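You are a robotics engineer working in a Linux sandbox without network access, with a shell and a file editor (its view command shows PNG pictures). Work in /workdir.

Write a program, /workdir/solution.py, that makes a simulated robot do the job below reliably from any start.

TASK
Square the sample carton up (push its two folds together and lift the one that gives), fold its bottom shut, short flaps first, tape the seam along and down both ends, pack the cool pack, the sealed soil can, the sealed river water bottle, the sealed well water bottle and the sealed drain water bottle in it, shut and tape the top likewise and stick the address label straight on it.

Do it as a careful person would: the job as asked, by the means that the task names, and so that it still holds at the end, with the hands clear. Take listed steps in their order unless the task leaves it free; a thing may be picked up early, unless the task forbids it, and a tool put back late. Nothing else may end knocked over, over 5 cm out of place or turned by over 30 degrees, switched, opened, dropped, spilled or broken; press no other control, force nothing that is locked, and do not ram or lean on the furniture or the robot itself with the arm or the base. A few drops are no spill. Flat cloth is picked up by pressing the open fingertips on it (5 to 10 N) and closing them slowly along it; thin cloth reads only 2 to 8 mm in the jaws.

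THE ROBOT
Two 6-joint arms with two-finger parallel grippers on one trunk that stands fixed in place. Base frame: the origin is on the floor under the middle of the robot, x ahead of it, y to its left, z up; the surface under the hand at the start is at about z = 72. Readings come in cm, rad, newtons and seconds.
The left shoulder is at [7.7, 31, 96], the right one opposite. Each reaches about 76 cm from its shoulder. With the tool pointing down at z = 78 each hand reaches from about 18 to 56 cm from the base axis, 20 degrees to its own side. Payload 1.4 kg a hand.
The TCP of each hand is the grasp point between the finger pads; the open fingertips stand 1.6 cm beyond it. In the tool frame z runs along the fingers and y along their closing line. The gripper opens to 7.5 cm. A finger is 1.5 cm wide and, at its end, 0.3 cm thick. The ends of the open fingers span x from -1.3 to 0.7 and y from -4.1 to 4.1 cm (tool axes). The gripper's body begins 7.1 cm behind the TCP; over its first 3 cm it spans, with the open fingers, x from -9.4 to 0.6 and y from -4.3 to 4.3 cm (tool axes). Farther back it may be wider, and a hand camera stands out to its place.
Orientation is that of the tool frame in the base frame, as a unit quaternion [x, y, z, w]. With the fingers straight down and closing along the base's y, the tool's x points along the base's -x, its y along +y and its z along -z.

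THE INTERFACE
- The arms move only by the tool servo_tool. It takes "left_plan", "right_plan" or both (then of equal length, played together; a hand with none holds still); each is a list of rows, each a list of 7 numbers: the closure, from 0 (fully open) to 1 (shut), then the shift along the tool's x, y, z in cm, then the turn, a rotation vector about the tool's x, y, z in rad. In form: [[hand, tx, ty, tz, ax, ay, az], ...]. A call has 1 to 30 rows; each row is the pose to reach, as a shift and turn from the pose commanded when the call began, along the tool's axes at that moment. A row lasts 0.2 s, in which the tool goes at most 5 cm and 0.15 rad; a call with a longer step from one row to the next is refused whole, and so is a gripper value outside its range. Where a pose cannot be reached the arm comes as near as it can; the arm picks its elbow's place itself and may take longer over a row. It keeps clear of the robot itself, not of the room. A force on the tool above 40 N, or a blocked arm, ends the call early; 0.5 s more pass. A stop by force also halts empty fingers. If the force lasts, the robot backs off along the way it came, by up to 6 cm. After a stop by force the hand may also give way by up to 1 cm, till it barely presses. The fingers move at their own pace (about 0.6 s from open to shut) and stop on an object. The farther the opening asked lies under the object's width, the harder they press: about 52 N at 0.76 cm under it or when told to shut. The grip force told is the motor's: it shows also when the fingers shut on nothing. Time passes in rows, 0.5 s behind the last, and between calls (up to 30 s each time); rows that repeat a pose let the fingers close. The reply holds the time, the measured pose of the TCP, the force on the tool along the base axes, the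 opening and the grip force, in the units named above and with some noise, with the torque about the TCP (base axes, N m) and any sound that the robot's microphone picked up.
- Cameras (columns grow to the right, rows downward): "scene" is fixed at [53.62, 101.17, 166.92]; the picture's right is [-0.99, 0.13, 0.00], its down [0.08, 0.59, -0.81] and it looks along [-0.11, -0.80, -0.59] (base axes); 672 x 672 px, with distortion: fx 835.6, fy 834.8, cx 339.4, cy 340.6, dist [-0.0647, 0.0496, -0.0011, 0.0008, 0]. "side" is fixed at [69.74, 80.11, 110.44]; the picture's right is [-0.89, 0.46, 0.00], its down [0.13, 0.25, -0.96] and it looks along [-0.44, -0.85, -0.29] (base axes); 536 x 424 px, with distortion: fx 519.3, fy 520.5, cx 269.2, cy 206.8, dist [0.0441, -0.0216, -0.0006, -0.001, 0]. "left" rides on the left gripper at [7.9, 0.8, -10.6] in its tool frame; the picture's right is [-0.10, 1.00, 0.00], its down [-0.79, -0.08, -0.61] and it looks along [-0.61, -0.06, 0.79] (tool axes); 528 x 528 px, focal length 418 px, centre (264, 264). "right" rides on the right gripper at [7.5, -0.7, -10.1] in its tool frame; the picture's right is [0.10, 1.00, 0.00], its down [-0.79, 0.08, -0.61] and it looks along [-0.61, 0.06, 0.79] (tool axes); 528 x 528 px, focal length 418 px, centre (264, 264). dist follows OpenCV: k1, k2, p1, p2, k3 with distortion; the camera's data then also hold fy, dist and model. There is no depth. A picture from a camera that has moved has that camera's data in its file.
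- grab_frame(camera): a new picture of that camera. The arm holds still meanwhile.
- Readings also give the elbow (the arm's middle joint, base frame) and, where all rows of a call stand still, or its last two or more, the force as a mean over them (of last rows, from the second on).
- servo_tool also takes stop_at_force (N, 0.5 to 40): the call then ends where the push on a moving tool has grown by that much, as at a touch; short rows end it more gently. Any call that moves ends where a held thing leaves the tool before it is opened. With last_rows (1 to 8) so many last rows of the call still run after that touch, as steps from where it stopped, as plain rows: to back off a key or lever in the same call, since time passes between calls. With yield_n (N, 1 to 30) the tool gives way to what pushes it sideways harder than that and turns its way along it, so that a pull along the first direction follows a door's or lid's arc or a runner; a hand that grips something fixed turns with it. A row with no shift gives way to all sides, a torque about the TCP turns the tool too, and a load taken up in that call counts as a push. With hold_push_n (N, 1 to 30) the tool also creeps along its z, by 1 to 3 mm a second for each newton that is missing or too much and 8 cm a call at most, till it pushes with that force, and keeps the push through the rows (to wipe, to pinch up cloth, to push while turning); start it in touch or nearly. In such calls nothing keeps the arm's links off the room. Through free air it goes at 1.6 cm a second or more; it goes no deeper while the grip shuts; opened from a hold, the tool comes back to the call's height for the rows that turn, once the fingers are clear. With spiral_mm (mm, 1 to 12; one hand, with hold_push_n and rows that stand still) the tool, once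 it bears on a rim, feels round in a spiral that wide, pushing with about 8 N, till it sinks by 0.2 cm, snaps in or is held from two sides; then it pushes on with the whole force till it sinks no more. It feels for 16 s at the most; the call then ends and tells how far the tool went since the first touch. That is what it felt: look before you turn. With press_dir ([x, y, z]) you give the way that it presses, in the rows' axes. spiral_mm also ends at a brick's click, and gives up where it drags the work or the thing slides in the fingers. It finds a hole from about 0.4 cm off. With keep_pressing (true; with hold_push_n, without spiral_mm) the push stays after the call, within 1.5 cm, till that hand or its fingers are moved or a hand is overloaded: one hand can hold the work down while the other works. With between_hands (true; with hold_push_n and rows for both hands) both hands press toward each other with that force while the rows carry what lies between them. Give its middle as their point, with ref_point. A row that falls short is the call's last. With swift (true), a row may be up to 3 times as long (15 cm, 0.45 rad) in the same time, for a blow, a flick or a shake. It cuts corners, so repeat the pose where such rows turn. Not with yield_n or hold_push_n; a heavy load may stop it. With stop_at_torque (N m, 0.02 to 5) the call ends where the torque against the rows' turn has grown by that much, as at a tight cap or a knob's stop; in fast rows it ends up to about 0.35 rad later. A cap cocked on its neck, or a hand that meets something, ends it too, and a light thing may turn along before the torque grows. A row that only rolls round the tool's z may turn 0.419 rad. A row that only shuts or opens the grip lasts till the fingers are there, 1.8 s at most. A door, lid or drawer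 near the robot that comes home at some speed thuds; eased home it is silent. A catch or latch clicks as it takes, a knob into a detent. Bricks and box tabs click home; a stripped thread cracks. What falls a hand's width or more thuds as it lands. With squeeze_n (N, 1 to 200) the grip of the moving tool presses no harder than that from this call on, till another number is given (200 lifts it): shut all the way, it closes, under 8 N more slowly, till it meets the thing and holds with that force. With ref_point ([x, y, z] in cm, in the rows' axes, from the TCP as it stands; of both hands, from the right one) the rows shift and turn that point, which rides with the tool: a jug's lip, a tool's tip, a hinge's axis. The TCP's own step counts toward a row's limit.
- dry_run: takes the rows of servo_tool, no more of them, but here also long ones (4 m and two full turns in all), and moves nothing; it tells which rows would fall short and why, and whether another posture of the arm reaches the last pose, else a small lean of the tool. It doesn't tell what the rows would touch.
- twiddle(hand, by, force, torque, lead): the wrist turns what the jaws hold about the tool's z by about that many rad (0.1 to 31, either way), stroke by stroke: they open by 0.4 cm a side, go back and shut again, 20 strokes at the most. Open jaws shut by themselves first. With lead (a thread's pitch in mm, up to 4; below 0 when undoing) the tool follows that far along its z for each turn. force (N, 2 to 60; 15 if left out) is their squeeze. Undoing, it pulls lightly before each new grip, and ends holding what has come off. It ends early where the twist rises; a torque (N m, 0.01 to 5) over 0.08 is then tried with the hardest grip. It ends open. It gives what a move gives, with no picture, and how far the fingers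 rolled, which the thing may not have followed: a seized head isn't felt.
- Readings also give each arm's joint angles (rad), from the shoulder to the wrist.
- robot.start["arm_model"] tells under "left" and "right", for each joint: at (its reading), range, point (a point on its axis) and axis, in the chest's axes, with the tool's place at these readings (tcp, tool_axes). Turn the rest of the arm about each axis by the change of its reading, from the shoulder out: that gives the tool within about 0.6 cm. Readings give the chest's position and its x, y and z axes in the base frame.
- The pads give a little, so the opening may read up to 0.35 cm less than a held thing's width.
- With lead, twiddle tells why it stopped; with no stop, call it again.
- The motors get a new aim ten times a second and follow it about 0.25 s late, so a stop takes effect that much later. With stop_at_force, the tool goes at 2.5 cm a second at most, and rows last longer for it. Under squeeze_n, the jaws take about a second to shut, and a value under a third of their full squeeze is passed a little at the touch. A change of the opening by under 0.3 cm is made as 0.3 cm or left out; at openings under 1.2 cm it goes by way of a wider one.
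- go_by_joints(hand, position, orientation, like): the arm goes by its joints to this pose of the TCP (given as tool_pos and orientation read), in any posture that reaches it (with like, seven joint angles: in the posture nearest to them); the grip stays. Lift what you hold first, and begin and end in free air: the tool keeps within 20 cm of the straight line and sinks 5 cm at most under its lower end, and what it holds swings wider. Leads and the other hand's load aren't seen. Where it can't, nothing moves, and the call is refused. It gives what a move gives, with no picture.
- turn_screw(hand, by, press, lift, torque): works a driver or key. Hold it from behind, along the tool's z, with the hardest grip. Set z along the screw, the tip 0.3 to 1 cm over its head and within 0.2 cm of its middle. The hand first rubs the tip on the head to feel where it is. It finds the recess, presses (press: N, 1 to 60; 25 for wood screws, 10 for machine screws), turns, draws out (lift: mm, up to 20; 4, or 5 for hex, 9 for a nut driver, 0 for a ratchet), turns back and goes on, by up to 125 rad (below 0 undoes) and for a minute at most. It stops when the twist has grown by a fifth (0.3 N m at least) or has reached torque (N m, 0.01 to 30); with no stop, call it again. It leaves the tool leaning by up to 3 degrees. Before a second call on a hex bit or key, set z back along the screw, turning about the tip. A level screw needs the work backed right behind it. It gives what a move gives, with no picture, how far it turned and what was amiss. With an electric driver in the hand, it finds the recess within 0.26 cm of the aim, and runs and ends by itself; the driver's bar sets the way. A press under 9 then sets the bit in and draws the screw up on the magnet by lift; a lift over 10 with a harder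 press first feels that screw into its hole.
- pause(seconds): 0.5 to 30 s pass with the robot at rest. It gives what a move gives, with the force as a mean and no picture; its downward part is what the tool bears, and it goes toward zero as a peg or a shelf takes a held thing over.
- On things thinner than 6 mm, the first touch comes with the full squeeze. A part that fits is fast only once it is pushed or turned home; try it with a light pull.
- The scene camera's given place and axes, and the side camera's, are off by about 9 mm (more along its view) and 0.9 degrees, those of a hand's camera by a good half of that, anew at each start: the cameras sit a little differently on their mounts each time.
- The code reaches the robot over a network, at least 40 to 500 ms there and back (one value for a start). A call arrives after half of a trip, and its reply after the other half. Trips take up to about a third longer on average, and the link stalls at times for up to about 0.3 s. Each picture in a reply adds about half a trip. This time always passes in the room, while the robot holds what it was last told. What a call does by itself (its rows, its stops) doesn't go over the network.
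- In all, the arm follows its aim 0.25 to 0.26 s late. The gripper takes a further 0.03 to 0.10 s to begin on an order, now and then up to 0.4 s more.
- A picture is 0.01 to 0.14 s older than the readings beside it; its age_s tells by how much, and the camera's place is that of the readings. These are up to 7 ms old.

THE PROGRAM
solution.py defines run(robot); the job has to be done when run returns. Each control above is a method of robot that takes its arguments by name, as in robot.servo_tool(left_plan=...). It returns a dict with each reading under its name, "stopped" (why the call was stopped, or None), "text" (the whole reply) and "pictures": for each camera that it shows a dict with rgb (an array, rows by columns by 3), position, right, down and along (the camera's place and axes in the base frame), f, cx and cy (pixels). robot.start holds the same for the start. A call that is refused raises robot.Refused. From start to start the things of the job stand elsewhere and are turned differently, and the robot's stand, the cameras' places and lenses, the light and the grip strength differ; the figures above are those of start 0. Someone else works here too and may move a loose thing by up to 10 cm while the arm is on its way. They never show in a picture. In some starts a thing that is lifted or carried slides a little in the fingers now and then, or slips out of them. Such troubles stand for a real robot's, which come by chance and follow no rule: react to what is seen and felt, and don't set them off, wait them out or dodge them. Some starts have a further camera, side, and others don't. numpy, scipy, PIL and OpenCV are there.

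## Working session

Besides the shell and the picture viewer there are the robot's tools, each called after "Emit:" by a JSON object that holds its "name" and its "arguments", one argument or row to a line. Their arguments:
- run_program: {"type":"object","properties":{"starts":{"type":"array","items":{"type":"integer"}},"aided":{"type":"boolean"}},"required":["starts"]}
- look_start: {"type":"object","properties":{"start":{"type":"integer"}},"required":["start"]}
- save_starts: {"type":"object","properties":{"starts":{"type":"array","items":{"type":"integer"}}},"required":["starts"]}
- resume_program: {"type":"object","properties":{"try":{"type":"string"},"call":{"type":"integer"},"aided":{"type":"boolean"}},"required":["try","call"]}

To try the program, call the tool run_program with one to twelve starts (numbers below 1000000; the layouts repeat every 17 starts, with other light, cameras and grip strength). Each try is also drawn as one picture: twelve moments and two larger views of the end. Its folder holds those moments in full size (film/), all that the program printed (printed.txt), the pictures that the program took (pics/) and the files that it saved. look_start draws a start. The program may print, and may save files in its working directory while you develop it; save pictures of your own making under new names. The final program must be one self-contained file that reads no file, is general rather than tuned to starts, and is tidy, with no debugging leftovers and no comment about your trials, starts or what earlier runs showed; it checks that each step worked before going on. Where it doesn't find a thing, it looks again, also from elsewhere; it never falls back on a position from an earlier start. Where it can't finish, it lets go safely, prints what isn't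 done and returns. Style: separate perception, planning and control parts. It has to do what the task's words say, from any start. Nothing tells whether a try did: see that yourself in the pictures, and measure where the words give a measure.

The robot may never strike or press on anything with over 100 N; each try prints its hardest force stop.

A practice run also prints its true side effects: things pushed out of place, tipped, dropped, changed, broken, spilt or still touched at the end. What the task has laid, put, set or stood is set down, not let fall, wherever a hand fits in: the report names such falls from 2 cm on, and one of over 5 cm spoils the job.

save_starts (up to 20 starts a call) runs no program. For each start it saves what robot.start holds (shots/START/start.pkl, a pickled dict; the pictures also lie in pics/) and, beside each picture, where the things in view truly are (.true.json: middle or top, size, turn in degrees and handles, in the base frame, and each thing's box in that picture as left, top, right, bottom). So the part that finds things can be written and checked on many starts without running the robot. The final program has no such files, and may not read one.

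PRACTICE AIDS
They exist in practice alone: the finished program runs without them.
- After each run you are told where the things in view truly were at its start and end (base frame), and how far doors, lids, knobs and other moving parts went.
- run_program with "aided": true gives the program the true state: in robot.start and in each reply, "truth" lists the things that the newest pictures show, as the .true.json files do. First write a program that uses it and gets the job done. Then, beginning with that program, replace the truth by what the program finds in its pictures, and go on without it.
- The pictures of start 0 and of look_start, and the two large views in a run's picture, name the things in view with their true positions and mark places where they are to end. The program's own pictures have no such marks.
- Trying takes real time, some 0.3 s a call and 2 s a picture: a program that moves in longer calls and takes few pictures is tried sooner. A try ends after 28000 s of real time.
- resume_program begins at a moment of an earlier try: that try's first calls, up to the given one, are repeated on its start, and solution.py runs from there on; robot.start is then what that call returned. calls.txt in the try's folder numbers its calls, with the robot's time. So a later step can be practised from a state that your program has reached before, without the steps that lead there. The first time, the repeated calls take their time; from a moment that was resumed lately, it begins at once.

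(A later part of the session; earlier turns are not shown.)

View /workdir/runs/088_start0/film.png

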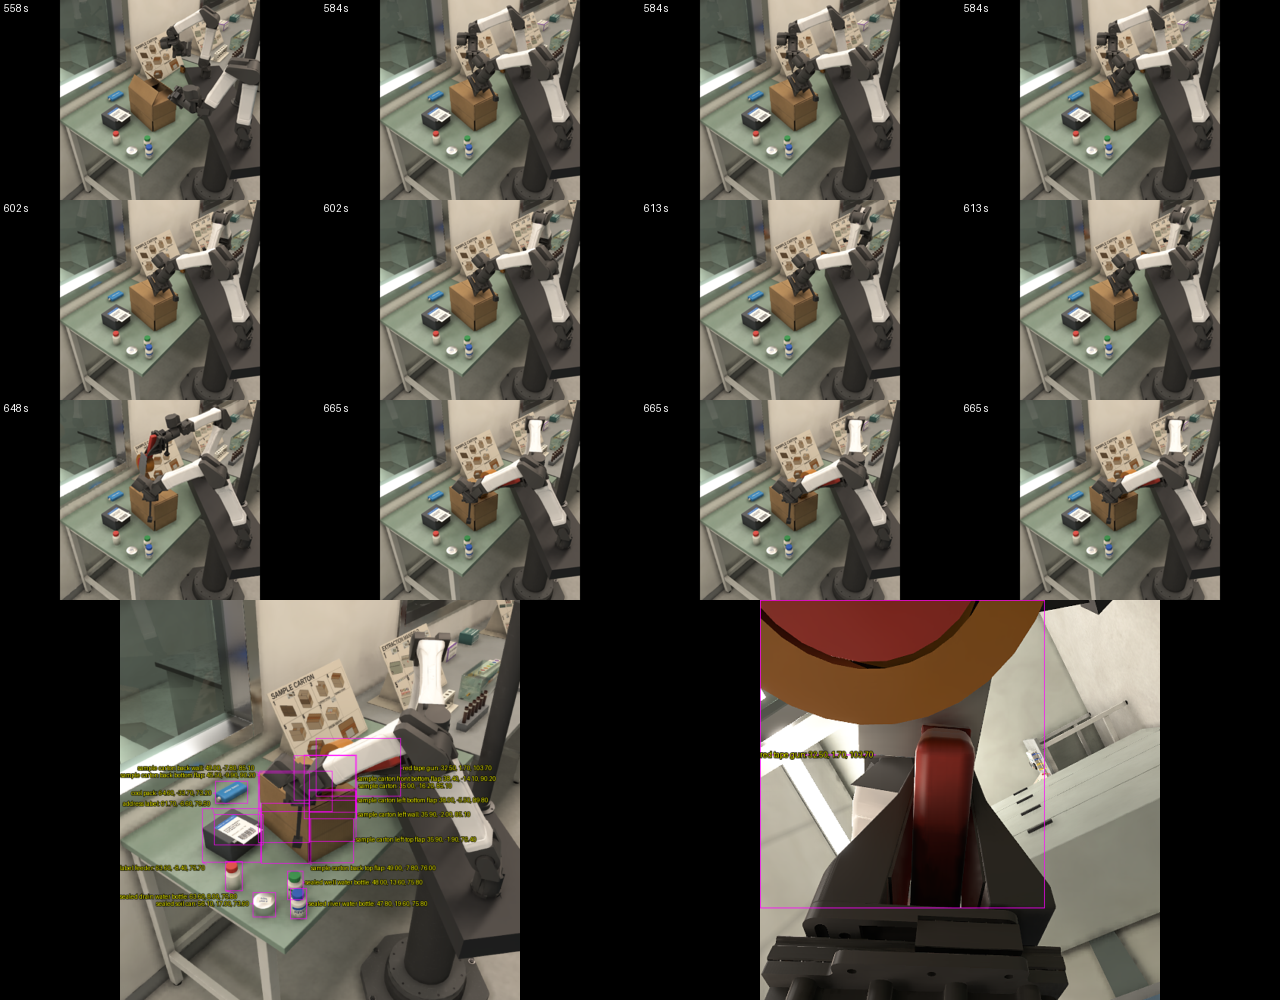

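```bash
cd /workdir; wc -l src/*.py; cat src/n_*.py; cat dev/todo.py
```

```text
   219 src/a_geometry.py
   128 src/b_robot.py
   249 src/b_things.py
   204 src/c_control.py
   423 src/d_perception.py
   171 src/e_planning.py
   288 src/f_motions.py
    75 src/g_gun.py
   183 src/g_layout.py
   136 src/h_items.py
   196 src/j_worker.py
    80 src/k_items.py
   113 src/l_erect.py
   130 src/m_fold.py
   114 src/n_tape.py
     4 src/z_job.py
  2713 total


class Taper(Folder):
    """Handling the tape gun, and taping a seam."""

    ROLL_FORCE = 6.0

    def grasp_gun(self, hold):
        hands, gun = self.hands, self.world.gun
        self.travel(RIGHT, on_gun(gun.place, hold).raised(6.5))
        gun.place = self.confirm(gun, RIGHT)
        grip = on_gun(gun.place, hold)
        hands.move(1.0, right=[grip.raised(4), grip])
        hands.settle(RIGHT)
        hands.grip(RIGHT, 0)
        if abs(hold.gap - 2.2 - hands.gap(RIGHT)) > 0.5:
            raise Setback('the tape gun is not in the fingers')
        return grip.opened(0)

    def release_gun(self, hold, place):
        self.world.gun.place = place
        self.hands.grip(RIGHT, hold.gap)
        self.hands.move(1.5, right=on_gun(place, hold).raised(7))

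    def shift_gun(self, goals, merits):
        hold, path = plan_gun_shift(self.world, self.arms[RIGHT], goals, merits)
        self.grasp_gun(hold)
        self.hands.move(0.8, 3, right=[on_gun(place, hold).opened(0) for place in path])
        self.release_gun(hold, path[-1])
        self.find(self.world.gun, [RIGHT])

    def stage_gun(self):
        """Slide the gun to where the hand can take it as taping needs it. Returns whether it lies there."""
        world, arm = self.world, self.arms[RIGHT]
        self.find(world.gun, [RIGHT])
        world.gun_home = world.gun_home or world.gun.place
        for attempt in range(4):
            ready = room_to_lift(arm, [world.gun.place], world.solids(world.gun))[0] > 0.6
            if ready and (attempt or self.work or off_work([world.gun.place]) > 24):
                return True
            goals = staging_places(world, arm)
            if not goals:
                break
            self.shift_gun(*goals)
        return False

    def return_gun(self):
        """Slide the gun back to its own place."""
        world = self.world
        self.find(world.gun, [RIGHT])
        goals = places_about(world.gun_home, 2, 1, np.arange(-12, 13, 6))
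        for limit in (0.45, 0.65, 0.75):
            if misplacement(world.gun.place, world.gun_home) > limit:
                self.shift_gun(goals, -3 * np.array([misplacement(goal, world.gun_home) for goal in goals]))
        if misplacement(world.gun.place, world.gun_home) > 0.9:
            raise Setback('the tape gun is not back in its place')

    def take_gun(self):
        grip = self.grasp_gun(GUN_GRIP)
        self.hands.loads[RIGHT] = HELD_GUN
        self.hands.move(1.0, right=[grip.raised(height) for height in (0.5, 13)])

    def lay_gun(self):
        hands, place = self.hands, self.world.gun.place
        grip = on_gun(place, GUN_GRIP).opened(0)
        self.travel(RIGHT, grip.raised(13), without=(self.world.gun,))
        hands.move(1.2, right=grip.raised(2.5))
        hands.move(CREEP, right=[grip, grip.raised(-0.3).pushing(-HELD_GUN.weight * Z, at=HELD_GUN.centre)])
        hands.loads[RIGHT] = Load()
        hands.targets[RIGHT] = hands.targets[RIGHT].slack()
        self.release_gun(GUN_GRIP, place)

    def roll(self, *stops, speed=0.45):
        """Lead the roller through (u, height, force) stops."""
        self.hands.move(speed, 2.5, right=[roller_at(self.world.carton, *stop) for stop in stops])

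    def roller(self):
        """Where the roller truly is: along the seam, and over the top."""
        box = self.world.carton
        u, _, height = box.place.local(self.hands.pose(RIGHT).point(HELD_ROLLER))
        return u, height - box.top

    def tape_seam(self):
        """With the flaps held shut: run the tape up the right end, along the seam and down the left end."""
        hands, box, force = self.hands, self.world.carton, self.ROLL_FORCE
        holder = hands.targets[LEFT].slack()
        self.travel(RIGHT, roller_at(box, ROLLER_U + 4, -TAPE_DOWN), without=(self.world.gun,))
        self.roll((ROLLER_U, -TAPE_DOWN, ZERO), (ROLLER_U, -TAPE_DOWN, -force * X), speed=CREEP)
        wall = self.roller()[0]
        self.roll((wall, -2.5, -force * X))
        self.roll((wall, 0, -force * X))
        self.roll((wall - 0.3, 0.8, -force / 2 * X), (wall - 2.2, ROLLER_RADIUS, -force * Z))
        top = self.roller()[1]
        self.roll((HANDOVER_U, top, -force * Z))
        above, pin = self.way(PIN_DOWN, box, other=taping_spheres(self.arms[RIGHT], box))
        hands.move(1.2, left=[holder, holder.raised(4), above, pin.raised(1.5)])
        hands.move(CREEP, left=[pin, pin.pushing(-3 * Z)])
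        hands.bear_down(LEFT, HOLD_FORCE)
        self.roll((-END_U + 2.5, top, -force * Z), speed=0.7)
        top = self.roller()[1]
        for u in np.arange(-END_U + 2, -END_U - 5, -0.5):
            self.roll((u, top, -force * Z))
            if self.roller()[1] < top - 0.7:
                break
        wall = -ROLLER_U
        self.roll((wall, top - 2, force / 2 * X), (wall, top - 2, force * X))
        wall = self.roller()[0]
        self.roll((wall, top - 4, force * X))
        self.roll((wall, top - ROLLER_RADIUS - TAPE_DOWN, force * X))
        for lean in np.arange(END_LEAN - 5, CUT_LEAN - 1, -4):
            self.roll((wall, top - ROLLER_RADIUS - TAPE_DOWN, force * X, lean))
        self.roll((wall, -TAPE_DOWN, ZERO, CUT_LEAN), (wall - 4, -TAPE_DOWN, ZERO, CUT_LEAN), speed=1)
        hands.move(1.5, right=hands.targets[RIGHT].raised(TAPE_DOWN + 5))
        hands.move(1.2, left=[pin, above, above.backed(5)])
from devrun import *
def step(j,name,fn):
    if name in j.did: return
    fn(); j.did.append(name); checkpoint(name)
def things(j): print('   off',*[f'{t.name[:5]}{off(t)}' for t in j.world.things() if isinstance(t,Thing)])
def main(j):
    w=j.world
    if not hasattr(j,'did'): j.did=['survey'] if w.table else []; w.packed=[]; w.items[0].reach=3.2; [setattr(i,'reach',0) for i in w.items[1:]]; j.__dict__.pop('pictures',0); w.gun_home=None; j.work=None
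    step(j,'survey',j.survey)
    def gun(): print('staged',j.stage_gun(),w.gun.place.numbers,w.gun_home.numbers); things(j)
    step(j,'gun',gun)
    def plan(): j.flat,j.work,j.zone=plan_layout(w,j.arms); print('F',j.flat.moved(8).numbers,'W',j.work.numbers); j.clear(j.zone); j.park(*HANDS); snap(); things(j)
    step(j,'clear',plan)
    def slide(): j.slide_flat(j.flat); things(j); print(j.scores['carton'])
    step(j,'slide',slide)
    def square(): S.watch=True; j.square_up(); j.find_box(15,3); boxerr()
    step(j,'square',square)
    def stand(): j.stand_up(); j.find_box(15,8); boxerr()
    step(j,'stand',stand)
    def hold(): j.hold_square(); snap(); boxerr()
    step(j,'hold',hold)
    S.watch=True
    def shorts(): j.fold_first_shorts(); j.find_box(4,10); boxerr()
    step(j,'shorts',shorts)
    def longs(): j.fold_longs(); j.find_box(2,10); boxerr()
    step(j,'longs',longs)
    def gun2(): print('staged',j.stage_gun(),w.gun.place.numbers); things(j)
    step(j,'gun2',gun2)
    def shut(): j.shut_longs(); snap(); j.find_box(2,2,(RIGHT,)); boxerr()
    step(j,'shut',shut)
    def take(): j.take_gun(); snap(); things(j)
    step(j,'take',take)
    def tape(): j.tape_seam(); snap(); things(j)
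    step(j,'tape',tape)
    def lay(): j.lay_gun(); j.park(*HANDS); snap(); things(j)
    step(j,'lay',lay)
```

```bash
cd /workdir; cat src/f_*.py
```

```text
# ---- the hands' motions

HOME = Place()
PAD = np.array([0.0, 0.0, 0.8])          # between the pads, near the fingertips


class Motion:
    """A step of one hand. way(subject, *style) gives its targets; the styles come best first.

    An awkward style counts as having little room, so it is used only where no other will do.
    """

    def __init__(self, hand, way, *choices, awkward=lambda *style: False):
        self.hand, self.way, self.styles = hand, way, list(itertools.product(*choices))
        self.most_room = np.array([0.8 if awkward(*style) else 9.0 for style in self.styles])

    def rate(self, arm, subject, solids, frames=(HOME,), work=(), **conditions):
        """For each frame by which the subject may be moved: the best style and the room along its way."""
        ways = [self.way(subject, *style) for style in self.styles]
        pos, rot, gap = (np.array([[getattr(target, part) for target in way] for way in ways])
                         for part in ('pos', 'rot', 'gap'))
        rooms = np.tile(1.5 + room_at_work(pos, rot, gap, work).min(-1) if work else self.most_room, (len(frames), 1))
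        fit = rooms[0] > min(1.5, rooms.max() - 0.5) if work else rooms[0] > 0
        origins = np.array([frame.origin for frame in frames])[:, None, None]
        axes = np.array([frame.rot for frame in frames])[:, None, None]
        for batch in np.array_split(np.arange(len(frames)), min(len(frames), 1 + len(frames) * pos.size // 30000)):
            poses = origins[batch] + apply(axes[batch], pos[fit] - HOME.origin), axes[batch] @ rot[fit]
            cells = np.ix_(batch, fit)
            rooms[cells] = np.minimum(rooms[cells], ease(arm, *poses, gap[fit], solids, **conditions).min(-1))
        best = (np.minimum(rooms, 3) - 0.4 * np.linspace(0, 1, len(ways)) - 99 * ~fit).argmax(-1)
        return [self.styles[index] for index in best], rooms[np.arange(len(frames)), best]

    def sweep(self, subject, style):
        """The spheres of the hand along its way."""
        centres = np.vstack([hand_spheres(target.pos, target.rot, target.gap) for target in self.way(subject, *style)])
        return np.c_[centres, np.resize(HAND[:, 3], len(centres))]


def finger(side, gap):
    """The end of one open finger, in the tool frame."""
    return TIP + side * gap / 2 * Y


# Squaring up. The subject is the flat carton's place.

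def stop_fold(flat, dip, head):
    return [Target.tip(flat.at(FLAT_ENDS[0] + u, 0, height), flat.aim(head, dip, head / 2 - 90), 0)
            for u, height in ((-2.4, 4), (-1.6, 0))]


def fold_arc(flat, angle, radius):
    return flat.at(HALF_LENGTH + radius * cos(angle), 0, radius * sin(angle))


def prising(flat, angle, rot):
    """The fingertips on the lifted fold, pushing it toward the other fold as hard as the creases need."""
    point = fold_arc(flat, angle, 15.9) + 0.4 * Z
    force = np.interp(angle, (10, 22, 38, 60, 110), (16, 13, 10, 6.5, 4))
    return Target.tip(point, rot).pushing(force * unit(flat.at(FLAT_ENDS[0]) - point))


def lift_fold(flat, dip, head):
    points = [flat.at(FLAT_ENDS[1] + 2, 0, height) for height in (4, 0)]
    points += [fold_arc(flat, angle, 15.8) for angle in (0, 55, 110)] + [fold_arc(flat, 40, 21)]
    return [Target.tip(point, flat.aim(180 - head, dip, 90 - head / 2), 0) for point in points]


STOP_FOLD = Motion(LEFT, stop_fold, (46, 52, 60), (15, 0, 30, 42, -20, -35), awkward=lambda dip, head: dip > 55)
LIFT_FOLD = Motion(RIGHT, lift_fold, (46, 52, 60), (15, 0, 30, 42, 55, 68), awkward=lambda dip, head: max(dip, head) > 54)

# Standing up. The fingers fork the upper wall's flap, the lower one lifts it, then both pinch it.

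FORK_DEPTH = 3.8


def raised_flap(box, tilt, dip, skew, roll):
    """The hand at the flap while the tube is tipped up about its far end."""
    rise, reach = 2 * HALF_WIDTH * sin(box.shear), 2 * FLAT_SIDE - FORK_DEPTH
    point = box.place.at(1.4 * HALF_WIDTH * cos(box.shear), FLAT_SIDE - reach * cos(tilt) + rise * sin(tilt),
                         reach * sin(tilt) + rise * cos(tilt))
    gap = 0.9 + 1.15 * FORK_DEPTH * sin(max(0, dip - tilt))
    rot = turn(box.place.u, -dip) @ box.place.aim(90 + skew, 0, roll)
    return Target.tip(point, rot, gap, finger(-np.sign(roll), gap))


def fork_flap(box, dip, skew, roll):
    hooked = raised_flap(box, 0, dip, skew, roll)
    under = hooked.opened(hooked.gap + 2.2).shifted(-0.5 * Z)
    outside = under.shifted(-(FORK_DEPTH + 2) * box.place.v)
    return [outside.raised(7), outside, under] + [raised_flap(box, tilt, max(dip, tilt), skew, roll)
                                                  for tilt in (0, 12, 24, 36, 48)]


def lying_like(box):
    """The lying tube that would become this standing one if it were tipped up on the spot."""
    foot = box.place.world(-HALF_WIDTH * heading(box.shear))
    return Box(Place(*foot[:2], box.place.yaw).moved(v=-FLAT_SIDE), box.shear, lying=True)


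def carry_stages(lying, standing):
    """The tube's places, tilts and heights while it is carried to where it shall stand, and set down leaning."""
    goal = lying_like(standing).place
    return [(lying.at(lying.place.toward(goal, share).moved(v=-back)), tilt, height) for share, back, tilt, height in (
        (0, 0, 48, 0), (0.1, 1.5, 52, 1.5), (0.55, 1.5, 60, 1.5), (1, 0, 69, 1.4), (1, 0, 72, 0), (1, 0, 79, 0))]


def carry_tube(lying, standing, skew, roll):
    """While the tube hangs, its flap bends a little."""
    return [raised_flap(box, tilt, tilt + 4 * height, skew, roll).opened(0).raised(height)
            for box, tilt, height in carry_stages(lying, standing)]


FORK_STYLES = (35, 48, 60), (0, 25, -25), (90, -90)
FORK_FLAP = {hand: Motion(hand, fork_flap, *FORK_STYLES) for hand in HANDS}

# Folding. The subject is the standing box.

END = {LEFT: LEFT_END, RIGHT: RIGHT_END}
OUTWARD = {LEFT: -1, RIGHT: 1}


def pinch_end(box, hand):
    """A short flap between the fingers. The two hands stand askew, so that a push squares the tube."""
    place, sign = box.place, OUTWARD[hand]
    point = place.at(sign * HALF_LENGTH, 0, box.top + 5.4) + (2 * sign + 1.5) * heading(place.yaw + box.shear)
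    return Target.tip(point, place.aim(box.shear, 54), 0)


def in_fork(box, angle):
    """The left hand's outer finger on its short flap, whose edge stays between the fingers, and the way to push."""
    point, push = box.on_flap(LEFT_END, angle, 6.1, 0.5, 0.2)
    gap, tilt = np.interp(angle, (10, 22, 34, 46), (0, 2.5, 3.5, 3.8)), np.interp(angle, (22, 70), (0, 15))
    return Target.tip(point, turn(box.place.v, -tilt) @ box.place.aim(90, 55), gap, finger(1, gap)), push


def on_short_flap(box, hand, angle, head, roll, radius=6.2):
    """The shut fingertips on a short flap, and the way to push."""
    point, push = box.on_flap(END[hand], angle, radius, proud=0.5)
    rot = box.place.aim(END[hand] + 180 - OUTWARD[hand] * head, np.interp(angle, (0, 90, 110), (48, 66, 72)), roll)
    return Target.tip(point, rot, 0), push


def fold_short(hand):
    return lambda box, head, roll: [on_short_flap(box, hand, angle, head, roll)[0] for angle in (-20, 45, 108)]


def back_wall(hand):
    def way(box, head, dip, roll):
        sign = OUTWARD[hand]
        rot = box.place.aim(END[hand] + 180 - sign * head, dip, roll)
        return [Target.tip(box.place.at(sign * (HALF_LENGTH + off), 0, box.top - 2.2 + up), rot, 0)
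                for off, up in ((4, 2), (0.5, 0))]
    return way


FOLD_SHORT = {hand: Motion(hand, fold_short(hand), (0, 20, 40, 55, 70), (0, 30, -30, 60, -60)) for hand in HANDS}
BACK_WALL = {hand: Motion(hand, back_wall(hand), (0, 25, 50, 70), (28, 40, 55), (0, 60, -60)) for hand in HANDS}

SKI = np.array([-4.95, 0, -1.2])         # the middle of the fingers' slanted edge


def ski(box, head, lean):
    """The fingers' slanted edge comes down across both short flaps."""
    rot = turn(box.place.u, lean) @ box.place.aim(head, 90 + 31.6)
    return [Target.tip(box.place.at(0, -2.6, box.top + height), rot, 0, SKI) for height in (10, -0.7)]


def on_long_flap(box, side, angle, dip=10, inward=2.5):
    """The hand that pinches a long flap at its left end and turns with it."""
    sign = 1 if side == FAR_SIDE else -1
    point = box.on_flap(side, angle, 5.8, sign * (HALF_LENGTH - 0.35 - inward))[0]
    return Target.tip(point, turn(box.place.u, sign * angle) @ box.place.aim(0, dip), 0)


def roll_long(side):
    return lambda box, dip: [on_long_flap(box, side, 0, dip, -3).opened(4.5)] + [
        on_long_flap(box, side, angle, dip) for angle in (0, 40, 75 if box.on_flaps else 60)]


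def over_long_flap(box, side, angle, head, dip):
    """A fingertip on a long flap, and the way to push. The hand grows steeper, and so stiffer, as the flap sinks.

    On the far flap the hand is open and rolled, so that its other finger comes down on the near flap last.
    """
    along, gap, roll = (6, 5.6, np.interp(angle, (50, 90), (-45, 0))) if side == FAR_SIDE else (3, 0, 0)
    point, push = box.on_flap(side, angle, 5.9, along, 0.4)
    rot = box.place.aim(head, np.interp(angle, (15, 90), (min(dip, 42), dip)), roll)
    return Target.tip(point, rot, gap, finger(1, gap)), push


def shut_long(side):
    return lambda box, *style: [over_long_flap(box, side, angle, *style)[0] for angle in (15, 90)]


SKI_ON = Motion(RIGHT, ski, (0, 180), (0, 8, 15))
ROLL_LONG = {side: Motion(LEFT, roll_long(side), (12, 20, 28)) for side in (FAR_SIDE, NEAR_SIDE)}
SHUT_LONG = {LEFT: Motion(LEFT, shut_long(FAR_SIDE), (0,), (55, 48, 40)),
             RIGHT: Motion(RIGHT, shut_long(NEAR_SIDE), (145, 130, 110), (38, 46))}


def reach_in(box):
    """The farthest poses for packing."""
    return [Target.tip(box.place.at(u, 0, height + lift), box.place.aim(0, dip), 5)
            for u, height, dip in ((0, 1, 90), (-9.2, 6.8, 100)) for lift in (0, 19)]


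REACH_IN = Motion(RIGHT, reach_in)

# Taping, from the right end to the left.

GUN_GRIP = Target([-5.2, -1.7, -0.6], aim(0, 75, 180), 4.4)         # in the gun's frame
HANDLE_WIDTH, BLADE_WAY = 2.2, 137
# Holds for sliding the gun on the table: by the handle, or by the roller with the blade between the fingers.
GUN_HOLDS = [Target(GUN_GRIP.pos, aim(head, dip, roll), HANDLE_WIDTH + 2.2)
             for dip in (90, 75, 60) for head in (0, 180) for roll in (0, 180)] + [
    Target.tip(ROLLER + 1.7 * heading(BLADE_WAY) - 0.2 * Z, aim(BLADE_WAY, dip, 180), 2 * ROLLER_RADIUS + 2.2)
    for dip in (110, 100, 90, 80, 70)]
TAPE_DOWN, START_LEAN, END_LEAN, CUT_LEAN = 5.0, 10, 55, 34
END_U = HALF_LENGTH + BOARD / 2
ROLLER_U = END_U + ROLLER_RADIUS
HANDOVER_U = 3.5                         # from here on the tape holds the flaps


def in_hand(grip, points):
    return (points - grip.pos) @ grip.rot


HELD_ROLLER = in_hand(GUN_GRIP, ROLLER)
HELD_GUN = Load(4.0, in_hand(GUN_GRIP, 2.5 * X), np.c_[in_hand(GUN_GRIP, GUN_SPHERES[:, :3]), GUN_SPHERES[:, 3]])


def on_gun(place, hold):
    return Target(place.world(hold.pos + GUN_MID * Z), place.rot @ hold.rot, hold.gap)


def roller_at(box, u, height, force=ZERO, lean=None):
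    """The hand when the roller's middle is here, over the seam; the handle leans the way it goes."""
    lean = np.interp(u, (-END_U + 2, HANDOVER_U), (END_LEAN, START_LEAN)) if lean is None else lean
    axes = box.place.rot @ np.array([sin(lean) * X - cos(lean) * Z, cos(lean) * X + sin(lean) * Z, -Y]).T
    target = Target.tip(box.place.at(u, 0, box.top + height), axes @ GUN_GRIP.rot, 0, HELD_ROLLER)
    return target.pushing(box.place.rot @ force, at=HELD_ROLLER)


def tape_seam(box):
    return [roller_at(box, *stop) for stop in (
        (ROLLER_U + 3, -TAPE_DOWN), (ROLLER_U, 4), (HANDOVER_U, 1), (-4, 1), (-ROLLER_U, 2), (-ROLLER_U - 1, -TAPE_DOWN),
        (-ROLLER_U - 3, -TAPE_DOWN, ZERO, CUT_LEAN))]


def taping_spheres(arm, box):
    """The right arm and the gun on their way beyond the handover."""
    way = tape_seam(box)[2:]
    pos, rot = np.array([target.pos for target in way]), np.array([target.rot for target in way])
    gun = pos[:, None] + HELD_GUN.spheres[:, :3] @ np.swapaxes(rot, -1, -2)
    centres = np.concatenate([arm.spheres(arm.solve(pos, rot)[0], HANDLE_WIDTH), gun], 1)
    return centres.reshape(-1, 3), np.tile(np.r_[RADII, HELD_GUN.spheres[:, 3]], len(way))


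def pin_down(box, u, head, dip, roll):
    return [Target.tip(box.place.at(u, 6.2, box.top + height), box.place.aim(head, dip, roll), 0) for height in (4, 0)]


TAPE_SEAM = Motion(RIGHT, tape_seam)
PIN_DOWN = Motion(LEFT, pin_down, (-4, -6), (-35, -50, -20), (45, 35, 26), (-40, 0, -80))

# Turning over, between two fingertips on the left wall and one on the right wall.

DRIVE_GAP = 5.5


def drive(axis, twist, dip):
    """The left hand at a point of the left wall, turned about the box's length."""
    return Target.tip(axis.at(-HALF_LENGTH - 0.5), turn(axis.u, twist) @ axis.aim(0, dip), DRIVE_GAP)


def drive_turn(box, dip, middle):
    return [drive(box.place, middle + twist, dip).raised(height)
            for twist, height in ((-45, 8.3), (45, 6.5), (0, 15.5))]


def pivot(box, head, dip, roll):
    rot = box.place.aim(180 - head, dip, roll)
    return [Target.tip(box.place.at(HALF_LENGTH + off, 0, height), rot, 0)
            for off, height in ((3, 12), (0.5, 6.5), (0.5, 15.5))]


DRIVE = Motion(LEFT, drive_turn, (25, 30, 35), (0, 10, -10))
PIVOT = Motion(RIGHT, pivot, (20, 35, 50, 65), (30, 45, 55), (0, 30, 60, 90))
```

```bash
cd /workdir; cat src/c_*.py; cat src/j_*.py
```

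```text
# =====================================================================================================
# Control
# =====================================================================================================

CREEP = 0.25                             # cm in a row: slow enough to touch hard things gently


class Stopped(Setback):
    """The robot ended a move early."""


class Load:
    """What a hand holds: its weight, its centre and covering spheres, in the tool frame."""

    def __init__(self, weight=0.0, centre=ZERO, spheres=np.zeros((0, 4))):
        self.weight, self.centre, self.spheres = weight, centre, spheres

    def wrench(self, rot):
        force = self.weight * Z + 0 * rot[..., 0]
        return np.concatenate([force, np.cross(rot @ self.centre / 100, force)], -1)


class Hands:
    """Moves both hands to true poses, allowing for the arms' offsets, softness and friction."""

    ROW_SHIFT, ROW_TURN, CALL_ROWS = 4.5, 0.14, 30

    def __init__(self, robot):
        self.robot, self.reading = robot, robot.start
        self.arms = {hand: Arm(hand) for hand in HANDS}
        self.loads = {hand: Load() for hand in HANDS}
        self.drag = {hand: np.zeros(6) for hand in HANDS}       # -1..1: which way each joint last moved
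        self.droop = {hand: np.zeros(6) for hand in HANDS}      # how far the joints rest off their command
        self.command = {hand: self.read_pose(hand) for hand in HANDS}
        self.targets = {hand: Target(*self.command[hand], FULL_GAP) for hand in HANDS}
        self.sounds = ''

    def call(self, name, **arguments):
        try:
            reply = getattr(self.robot, name)(**arguments)
        except self.robot.Refused as refusal:
            raise Setback(f'{name} was refused: {refusal}') from None
        if 'left_tool_pos' in reply:
            self.reading = reply
        self.sounds += reply['text']
        return reply

    # ---- readings

    def read_pose(self, hand):
        rot = Rotation.from_quat(self.reading[hand + '_orientation']).as_matrix()
        return np.array(self.reading[hand + '_tool_pos'], float), rot

    def read_joints(self, hand):
        return self.arms[hand].solve(*self.read_pose(hand))[0]

    def wrench(self, hand):
        target = self.targets[hand]
        return target.wrench + self.loads[hand].wrench(target.rot)

    def joints(self, hand):
        q = self.read_joints(hand)
        return q + self.arms[hand].bending(q, self.wrench(hand), self.drag[hand])

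    def pose(self, hand):
        """Where the hand truly is."""
        return Target(*self.arms[hand].pose(self.joints(hand)), self.gap(hand))

    def gap(self, hand):
        return float(self.reading[hand + '_finger_gap'])

    def lag(self, hand, offset=TIP):
        """How far a point of the tool has stayed off its target."""
        return self.pose(hand).point(offset) - self.targets[hand].point(offset)

    def spheres(self, hand):
        """Centres and radii that cover an arm and its load."""
        pose, held = self.pose(hand), self.loads[hand].spheres
        centres = self.arms[hand].spheres(self.joints(hand), self.gap(hand))
        return np.vstack([centres, pose.pos + held[:, :3] @ pose.rot.T]), np.r_[RADII, held[:, 3]]

    def heard(self, word):
        return word in self.sounds

    # ---- moves

    def adopt(self, hand):
        """Take the present pose as the hand's target."""
        pose = self.pose(hand)
        self.targets[hand] = Target(pose.pos, pose.rot, self.targets[hand].gap)

    def move(self, speed=2.0, turn_rate=7.0, ramp=1.0, rest=1, options=None, **ways):
        """Go straight through each hand's way points, the hands in step.

        speed, turn_rate and ramp bound the cm, degrees and newtons of change in one row.
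        """
        ways = {hand: way if isinstance(way, list) else [way] for hand, way in ways.items()}
        now = {hand: self.targets[hand] for hand in ways}
        paths = {hand: [] for hand in ways}
        for index in range(max(map(len, ways.values()))):
            ahead, rows = {}, 1
            for hand, way in ways.items():
                a, b = now[hand], way[min(index, len(way) - 1)]
                ahead[hand] = b if b.gap is not None else b.opened(a.gap)
                rows = max(rows, norm(b.pos - a.pos) / speed, norm(b.wrench[:3] - a.wrench[:3]) / ramp,
                           math.degrees(norm(to_rotvec(a.rot.T @ b.rot))) / turn_rate)
            rows = math.ceil(rows - 1e-6)
            for hand in ways:
                paths[hand] += [now[hand].toward(ahead[hand], (row + 1) / rows) for row in range(rows)]
            now = ahead
        self.play({hand: path + path[-1:] * rest for hand, path in paths.items()}, options)

    def follow(self, hand, postures, gap, pace=1.0):
        """Go through postures, straight in joint space."""
        arm, path, self.droop[hand] = self.arms[hand], [], np.zeros(6)
        for a, b in zip(postures, postures[1:]):
            line = arm.pose(np.linspace(a, b, 8))[0]
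            rows = math.ceil(max(np.abs(b - a).max() / 0.11, norm(np.diff(line, axis=0)).sum() / 3.5, 1) / pace)
            path += [Target(*arm.pose(a + (b - a) * min(1, row / rows)), gap) for row in range(1, rows + 2)]
        self.play({hand: path + path[-1:]})

    def grip(self, hand, gap, rest=2, **options):
        self.play({hand: [self.targets[hand].opened(gap)] * (1 + rest)}, options)

    def bear_down(self, hand, force):
        """Press down where the hand is, but not so hard that the robot takes the arm's giving for a jam."""
        arm, target = self.arms[hand], self.targets[hand].slack()
        q = arm.solve(target.pos, target.rot)[0]
        give = norm(arm.pose(q + arm.torques(q, target.pushing(-Z).wrench) / STIFFNESS)[0] - target.pos)
        self.move(**{hand: target.pushing(-min(force, 2.4 / max(0.01, give - 0.55)) * Z)})

    def relax(self, *hands):
        """Let the hands' push fade."""
        self.move(**{hand: self.targets[hand].slack() for hand in hands})

    def settle(self, *hands, within=0.5):
        """In free air: learn how far the joints rest off their targets and make up for it."""
        off = [hand for hand in hands if norm(self.lag(hand)) > within]
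        for hand in off:
            target = self.targets[hand]
            error = self.arms[hand].solve(target.pos, target.rot)[0] - self.joints(hand)
            error[np.abs(error) < 0.004] = 0
            self.droop[hand] = np.clip(self.droop[hand] + 0.85 * error, -0.035, 0.035)
            self.drag[hand] = np.where(error, np.sign(error), self.drag[hand])
        if off:
            self.move(**{hand: self.targets[hand] for hand in off})

    def skim(self, hand, start, way):
        """Go a level way in short steps, keeping the height closely, till something holds the hand back."""
        trim = 0.0
        for distance in np.arange(0, norm(way), 0.6):
            self.move(CREEP, **{hand: start.shifted(distance * unit(way) + trim * Z)})
            if self.lag(hand) @ unit(way) < -0.7:
                return
            trim -= 0.7 * (self.lag(hand)[2] + trim)
        raise Setback('nothing was felt')

    def commands(self, hand, path):
        """The poses to ask for so that the soft arm comes to the path's targets."""
        arm, path = self.arms[hand], [self.targets[hand]] + path
        rots = np.array([target.rot for target in path])
        q = arm.solve(np.array([target.pos for target in path]), rots)[0]
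        wrench = np.array([target.wrench for target in path]) + self.loads[hand].wrench(rots)
        drags = [self.drag[hand]]
        for step in np.diff(q, axis=0):
            drags.append(np.clip(drags[-1] + step / math.radians(0.4), -1, 1))
        self.drag[hand], drags = drags[-1], np.array(drags)
        q += arm.torques(q, wrench) / STIFFNESS + STICTION * drags + self.droop[hand] - arm.bending(q, wrench, drags)
        return list(zip(*arm.pose(np.clip(q[1:], JOINT_LOW + 0.01, JOINT_HIGH - 0.01))))

    def play(self, paths, options=None):
        """Send each hand's targets as rows; a row is split where its command would step too far."""
        wanted = {hand: self.commands(hand, path) for hand, path in paths.items()}
        now, rows = {hand: self.command[hand] for hand in paths}, []
        for index in range(len(next(iter(paths.values())))):
            steps = {hand: (wanted[hand][index][0] - pos, to_rotvec(rot.T @ wanted[hand][index][1]))
                     for hand, (pos, rot) in now.items()}
            parts = math.ceil(max(1, *(max(norm(shift) / self.ROW_SHIFT, norm(twist) / self.ROW_TURN)
                                       for shift, twist in steps.values())))
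            for share in np.arange(1, parts + 1) / parts:
                rows.append({hand: (pos + share * steps[hand][0], rot @ from_rotvec(share * steps[hand][1]),
                                    paths[hand][index]) for hand, (pos, rot) in now.items()})
            now = {hand: wanted[hand][index] for hand in paths}
        for first in range(0, len(rows), self.CALL_ROWS):
            self.send(rows[first:first + self.CALL_ROWS], options or {})

    def send(self, rows, options):
        plans = {}
        for hand in rows[0]:
            origin, axes = self.command[hand]
            plans[hand + '_plan'] = [
                [float(np.clip(1 - target.gap / FULL_GAP, 0, 1)), *((pos - origin) @ axes).tolist(),
                 *to_rotvec(axes.T @ rot).tolist()] for pos, rot, target in (row[hand] for row in rows)]
        reply = self.call('servo_tool', **plans, **options)
        for hand, (pos, rot, target) in rows[-1].items():
            self.command[hand], self.targets[hand] = (pos, rot), target
        trouble = reply['stopped'] or next((key for key in reply if 'out of reach' in key), None)
        if trouble:
            for hand in rows[-1]:
                self.command[hand] = self.read_pose(hand)
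                self.adopt(hand)
            raise Stopped(trouble)


# =====================================================================================================
# The job
# =====================================================================================================

OVERVIEWS = {LEFT: [((35, 42, 124), (45, 42)), ((42, 25, 124), (58, 18)), ((36, 14, 124), (38, -2))],
             RIGHT: [((20, -60, 117), (12, -54)), ((38, -38, 124), (45, -40)), ((34, -18, 122), (32, -18))]}


class Worker:
    """The robot with its senses and its map of the table: travelling, looking and finding."""

    def __init__(self, robot):
        self.hands = Hands(robot)
        self.eyes = Eyes(self.hands)
        self.world = World()
        self.arms = self.hands.arms
        self.work = None

    # ---- travelling

    def travel(self, hand, goal, gap=None, without=()):
        """Take a hand round all obstacles to a target or a posture."""
        hands, arm, exact = self.hands, self.arms[hand], isinstance(goal, Target)
        if exact:
            gap = goal.gap
            goal, leeway = arm.solve(goal.pos, goal.rot)
            if leeway < 0:
                raise Setback('a pose is out of reach')
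        now = hands.targets[hand]
        gap = now.gap if gap is None else gap
        solids, other, widest = self.world.solids(*without), hands.spheres(OTHER[hand]), max(gap, hands.gap(hand))
        route = plan_route(arm, arm.solve(now.pos, now.rot)[0], goal,
                           lambda q: room_left(arm, q, widest, solids, other=other, held=hands.loads[hand].spheres))
        hands.follow(hand, route, gap, 0.6 if hands.loads[hand].weight else 1.0)
        if exact:
            hands.settle(hand)

    def park(self, *hands):
        for hand in hands:
            if np.abs(self.hands.joints(hand) - PARKED).max() > 0.1:
                self.travel(hand, PARKED)

    def approach(self, **targets):
        """Bring hands to their targets; an arm that stands in the way is parked first."""
        for hand, target in targets.items():
            arm = self.arms[hand]
            there = arm.spheres(arm.solve(target.pos, target.rot)[0], target.gap)
            if separation(there, RADII, *self.hands.spheres(OTHER[hand])) < (8 if hand in list(targets)[:1] else 1):
                self.park(OTHER[hand])
            self.travel(hand, target)

    # ---- looking

    def overview(self, hand, eye, spot):
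        """The easiest posture that puts a hand's camera at `eye`, looking at a spot on the table."""
        arm, (offset, tilt) = self.arms[hand], self.eyes.mount(hand)
        line = np.array([*spot, TABLE_Z]) - eye
        rot = aim(bearing(line), np.degrees(np.arcsin(-unit(line)[2])), np.arange(0, 360, 10)) @ spin(0, -0.1) @ tilt.T
        pos = eye - rot @ offset
        q = arm.solve(pos, rot)[0]
        return q[(np.minimum(ease(arm, pos, rot, FULL_GAP, []), 4) - 0.3 * np.abs(q[:, 5])).argmax()]

    def look_at(self, hand, points, distances=(25, 38), without=(), unlike=()):
        """A picture from a viewpoint that shows as many of the points as may be, away from earlier ones."""
        arm, points = self.arms[hand], np.atleast_2d(points)
        q, seen, eyes = sample_views(arm, self.eyes.mount(hand), points.mean(0, keepdims=True), distances,
                                     self.world.solids(), self.hands.spheres(OTHER[hand]), 1500)
        if not len(q):
            return None
        x, y, _ = np.moveaxis(image_points(arm, self.eyes.mount(hand), q, points), -1, 0)
        seen = (np.abs(x) < 0.6) & (y > -0.6) & (y < np.where(np.abs(x) < 0.2, 0.3, -0.1))
        seen &= in_sight(eyes, points, self.world.solids(*without))
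        score = (4 * seen.mean(1) + unit(eyes - points.mean(0))[:, 2]
                 - norm((q - self.hands.joints(hand)) * JOINT_SWEEP) / 80)
        for picture in unlike:
            score -= np.maximum(0, 1 - norm(eyes - picture.pos) / 20)
        self.travel(hand, q[score.argmax()], FULL_GAP)
        return self.eyes.take(hand)

    # ---- the first survey

    def survey(self):
        """Calibrate arms and cameras, and map the table."""
        world, pictures = self.world, []
        for views in zip(OVERVIEWS[LEFT], OVERVIEWS[RIGHT]):
            for hand, view in zip(HANDS, views):
                self.hands.follow(hand, [self.hands.joints(hand), self.overview(hand, *view)], FULL_GAP)
                pictures.append(self.eyes.take(hand))
        pictures.append(self.eyes.take('scene'))
        singles = [Survey([picture], (40, 0), 65) for picture in pictures]
        for bottle in world.bottles:
            bottle.place = consensus(bottle, singles)
        world.carton.place = Survey(pictures, (35, -5), 65).search(world.carton, np.arange(-195, -14, 6))[0]
        landmarks = [thing for thing in (world.carton, *world.bottles) if thing.place is not None]
        sightings = self.sight_all(landmarks, pictures)
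        calibrate(self.eyes, pictures, sightings)
        self.map_table(pictures)
        spots = np.vstack([world.carton.place.world(cuboid(FLAT_ENDS, (-FLAT_SIDE, FLAT_SIDE), (2,)))]
                          + [bottle.place.at(0, 0, 8.5) for bottle in world.bottles if bottle.place is not None])
        for hand in HANDS:
            self.park(OTHER[hand])
            for posture in calibration_views(self.arms[hand], self.eyes.mount(hand), spots, world.solids(),
                                             self.hands.spheres(OTHER[hand]), 6):
                self.travel(hand, posture)
                pictures.append(self.eyes.take(hand))
                sightings += self.sight_all(landmarks, pictures[-1:])
        self.park(RIGHT)
        pictures.append(self.eyes.take('scene'))
        self.residual = calibrate(self.eyes, pictures, sightings + self.sight_all(landmarks, pictures[-1:]))
        for hand in HANDS:
            self.hands.adopt(hand)
        self.map_table(pictures)

    @staticmethod
    def sight_all(things, pictures):
        sightings = [(thing, picture, sight(thing, picture)) for thing in things for picture in pictures]
        return [sighting for sighting in sightings if sighting[2] is not None]

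    def map_table(self, pictures):
        world, survey = self.world, Survey(pictures, (35, -5), 90)
        world.table = find_table(survey)
        facing = world.table.place.yaw - 90
        cells = np.dstack([survey.points, np.full(survey.points.shape[:2], TABLE_Z)])
        allowed = world.table.inset(cells) > 0
        turns = {world.leaflet: facing + np.arange(-12, 13, 4), world.carton: facing + np.arange(-90, 90, 5)}
        self.scores = {}
        for thing in [world.leaflet, world.carton, world.feeder, world.gun, *world.bottles, *world.items[:2]]:
            place, score = survey.search(thing, turns.get(thing), allowed)
            thing.place, quality = measure(thing, place, pictures)
            self.scores[thing.name] = score, quality
            for solid in thing.solids():
                allowed &= solid.distance(cells) > 0

    # ---- finding things again

    def search_near(self, thing, pictures, reach=15, turns=36):
        """Where the pictures show a thing that may have been shifted a little, and how clearly."""
        survey = Survey(pictures, thing.place.origin, reach + thing.radius)
        cells = np.dstack([survey.points, np.full(survey.points.shape[:2], TABLE_Z)])
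        allowed = norm(cells - thing.place.origin) < reach
        allowed &= clearance(cells[..., None, :] + Z / 2, 0.0, self.world.solids(thing, *self.world.items)) > 0
        return survey.search(thing, thing.place.yaw + np.arange(-turns, turns + 1, 4) if thing.period else None, allowed)

    def outline_points(self, thing):
        corners = np.vstack([solid.centre + (CORNERS * solid.half) @ solid.rot.T for solid in thing.solids()])
        return corners[corners[:, 2] > TABLE_Z + 0.5] + Z

    def views_of(self, thing, distances, hands=HANDS):
        """More and more pictures of a thing: yields all that were taken so far."""
        pictures = [self.eyes.take('scene')]
        for hand in sorted(hands, key=lambda hand: norm(self.arms[hand].base - thing.place.origin)) * 2:
            picture = self.look_at(hand, self.outline_points(thing), distances, (thing,), pictures)
            if picture:
                pictures.append(picture)
                yield pictures

    def find(self, thing, hands=HANDS):
        """Measure a thing anew, from more viewpoints as long as it doesn't show clearly."""
        for pictures in self.views_of(thing, (20 + thing.radius / 2, 32 + thing.radius / 2), hands):
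            place, score = self.search_near(thing, pictures)
            place, quality = measure(thing, place, pictures)
            self.scores[thing.name] = score, quality
            if score > 0.45 and quality > 0.35:
                thing.place = place
                return
        raise Setback(f'the {thing.name} is not to be seen')

    def confirm(self, thing, *hands):
        """From where the hands wait: make sure that a thing is still in its place, and measure it once more."""
        pictures = [self.eyes.take(name) for name in ('scene', *hands)]
        (_, anywhere), (_, here) = self.search_near(thing, pictures, 12, 20), self.search_near(thing, pictures, 2, 4)
        self.scores[thing.name] = anywhere, here
        if anywhere > max(here + 0.15, 0.3):
            raise Setback(f'the {thing.name} is not where it was')
        return measure(thing, thing.place, pictures, 0.7)[0]

    def find_box(self, shear=6, flaps=10, hands=HANDS):
        """Measure the opened carton anew; its shear and its flaps may have changed by about so much."""
        world = self.world
        for pictures in self.views_of(world.carton, (36, 50), hands):
            box, quality = locate_box(world.carton, pictures, [3, 3, 8, shear] + [flaps] * 4)
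            self.scores['box'] = quality, len(pictures)
            if quality > 0.55:
                world.carton = box
                return box
        raise Setback('the carton is not to be seen as expected')

    def confirm_box(self, *hands, flaps=0):
        """From where the hands wait: make sure that the carton is still in its place."""
        box = self.world.carton
        seen, _ = locate_box(box, [self.eyes.take(name) for name in ('scene', *hands)], [3, 3, 6, 0] + [flaps] * 4)
        self.scores['box'] = seen.numbers - box.numbers
        if seen.place.distance(box.place) > 1.8 or abs(seen.place.yaw - box.place.yaw) > 7:
            raise Setback('the carton is not where it was')
        return seen
```

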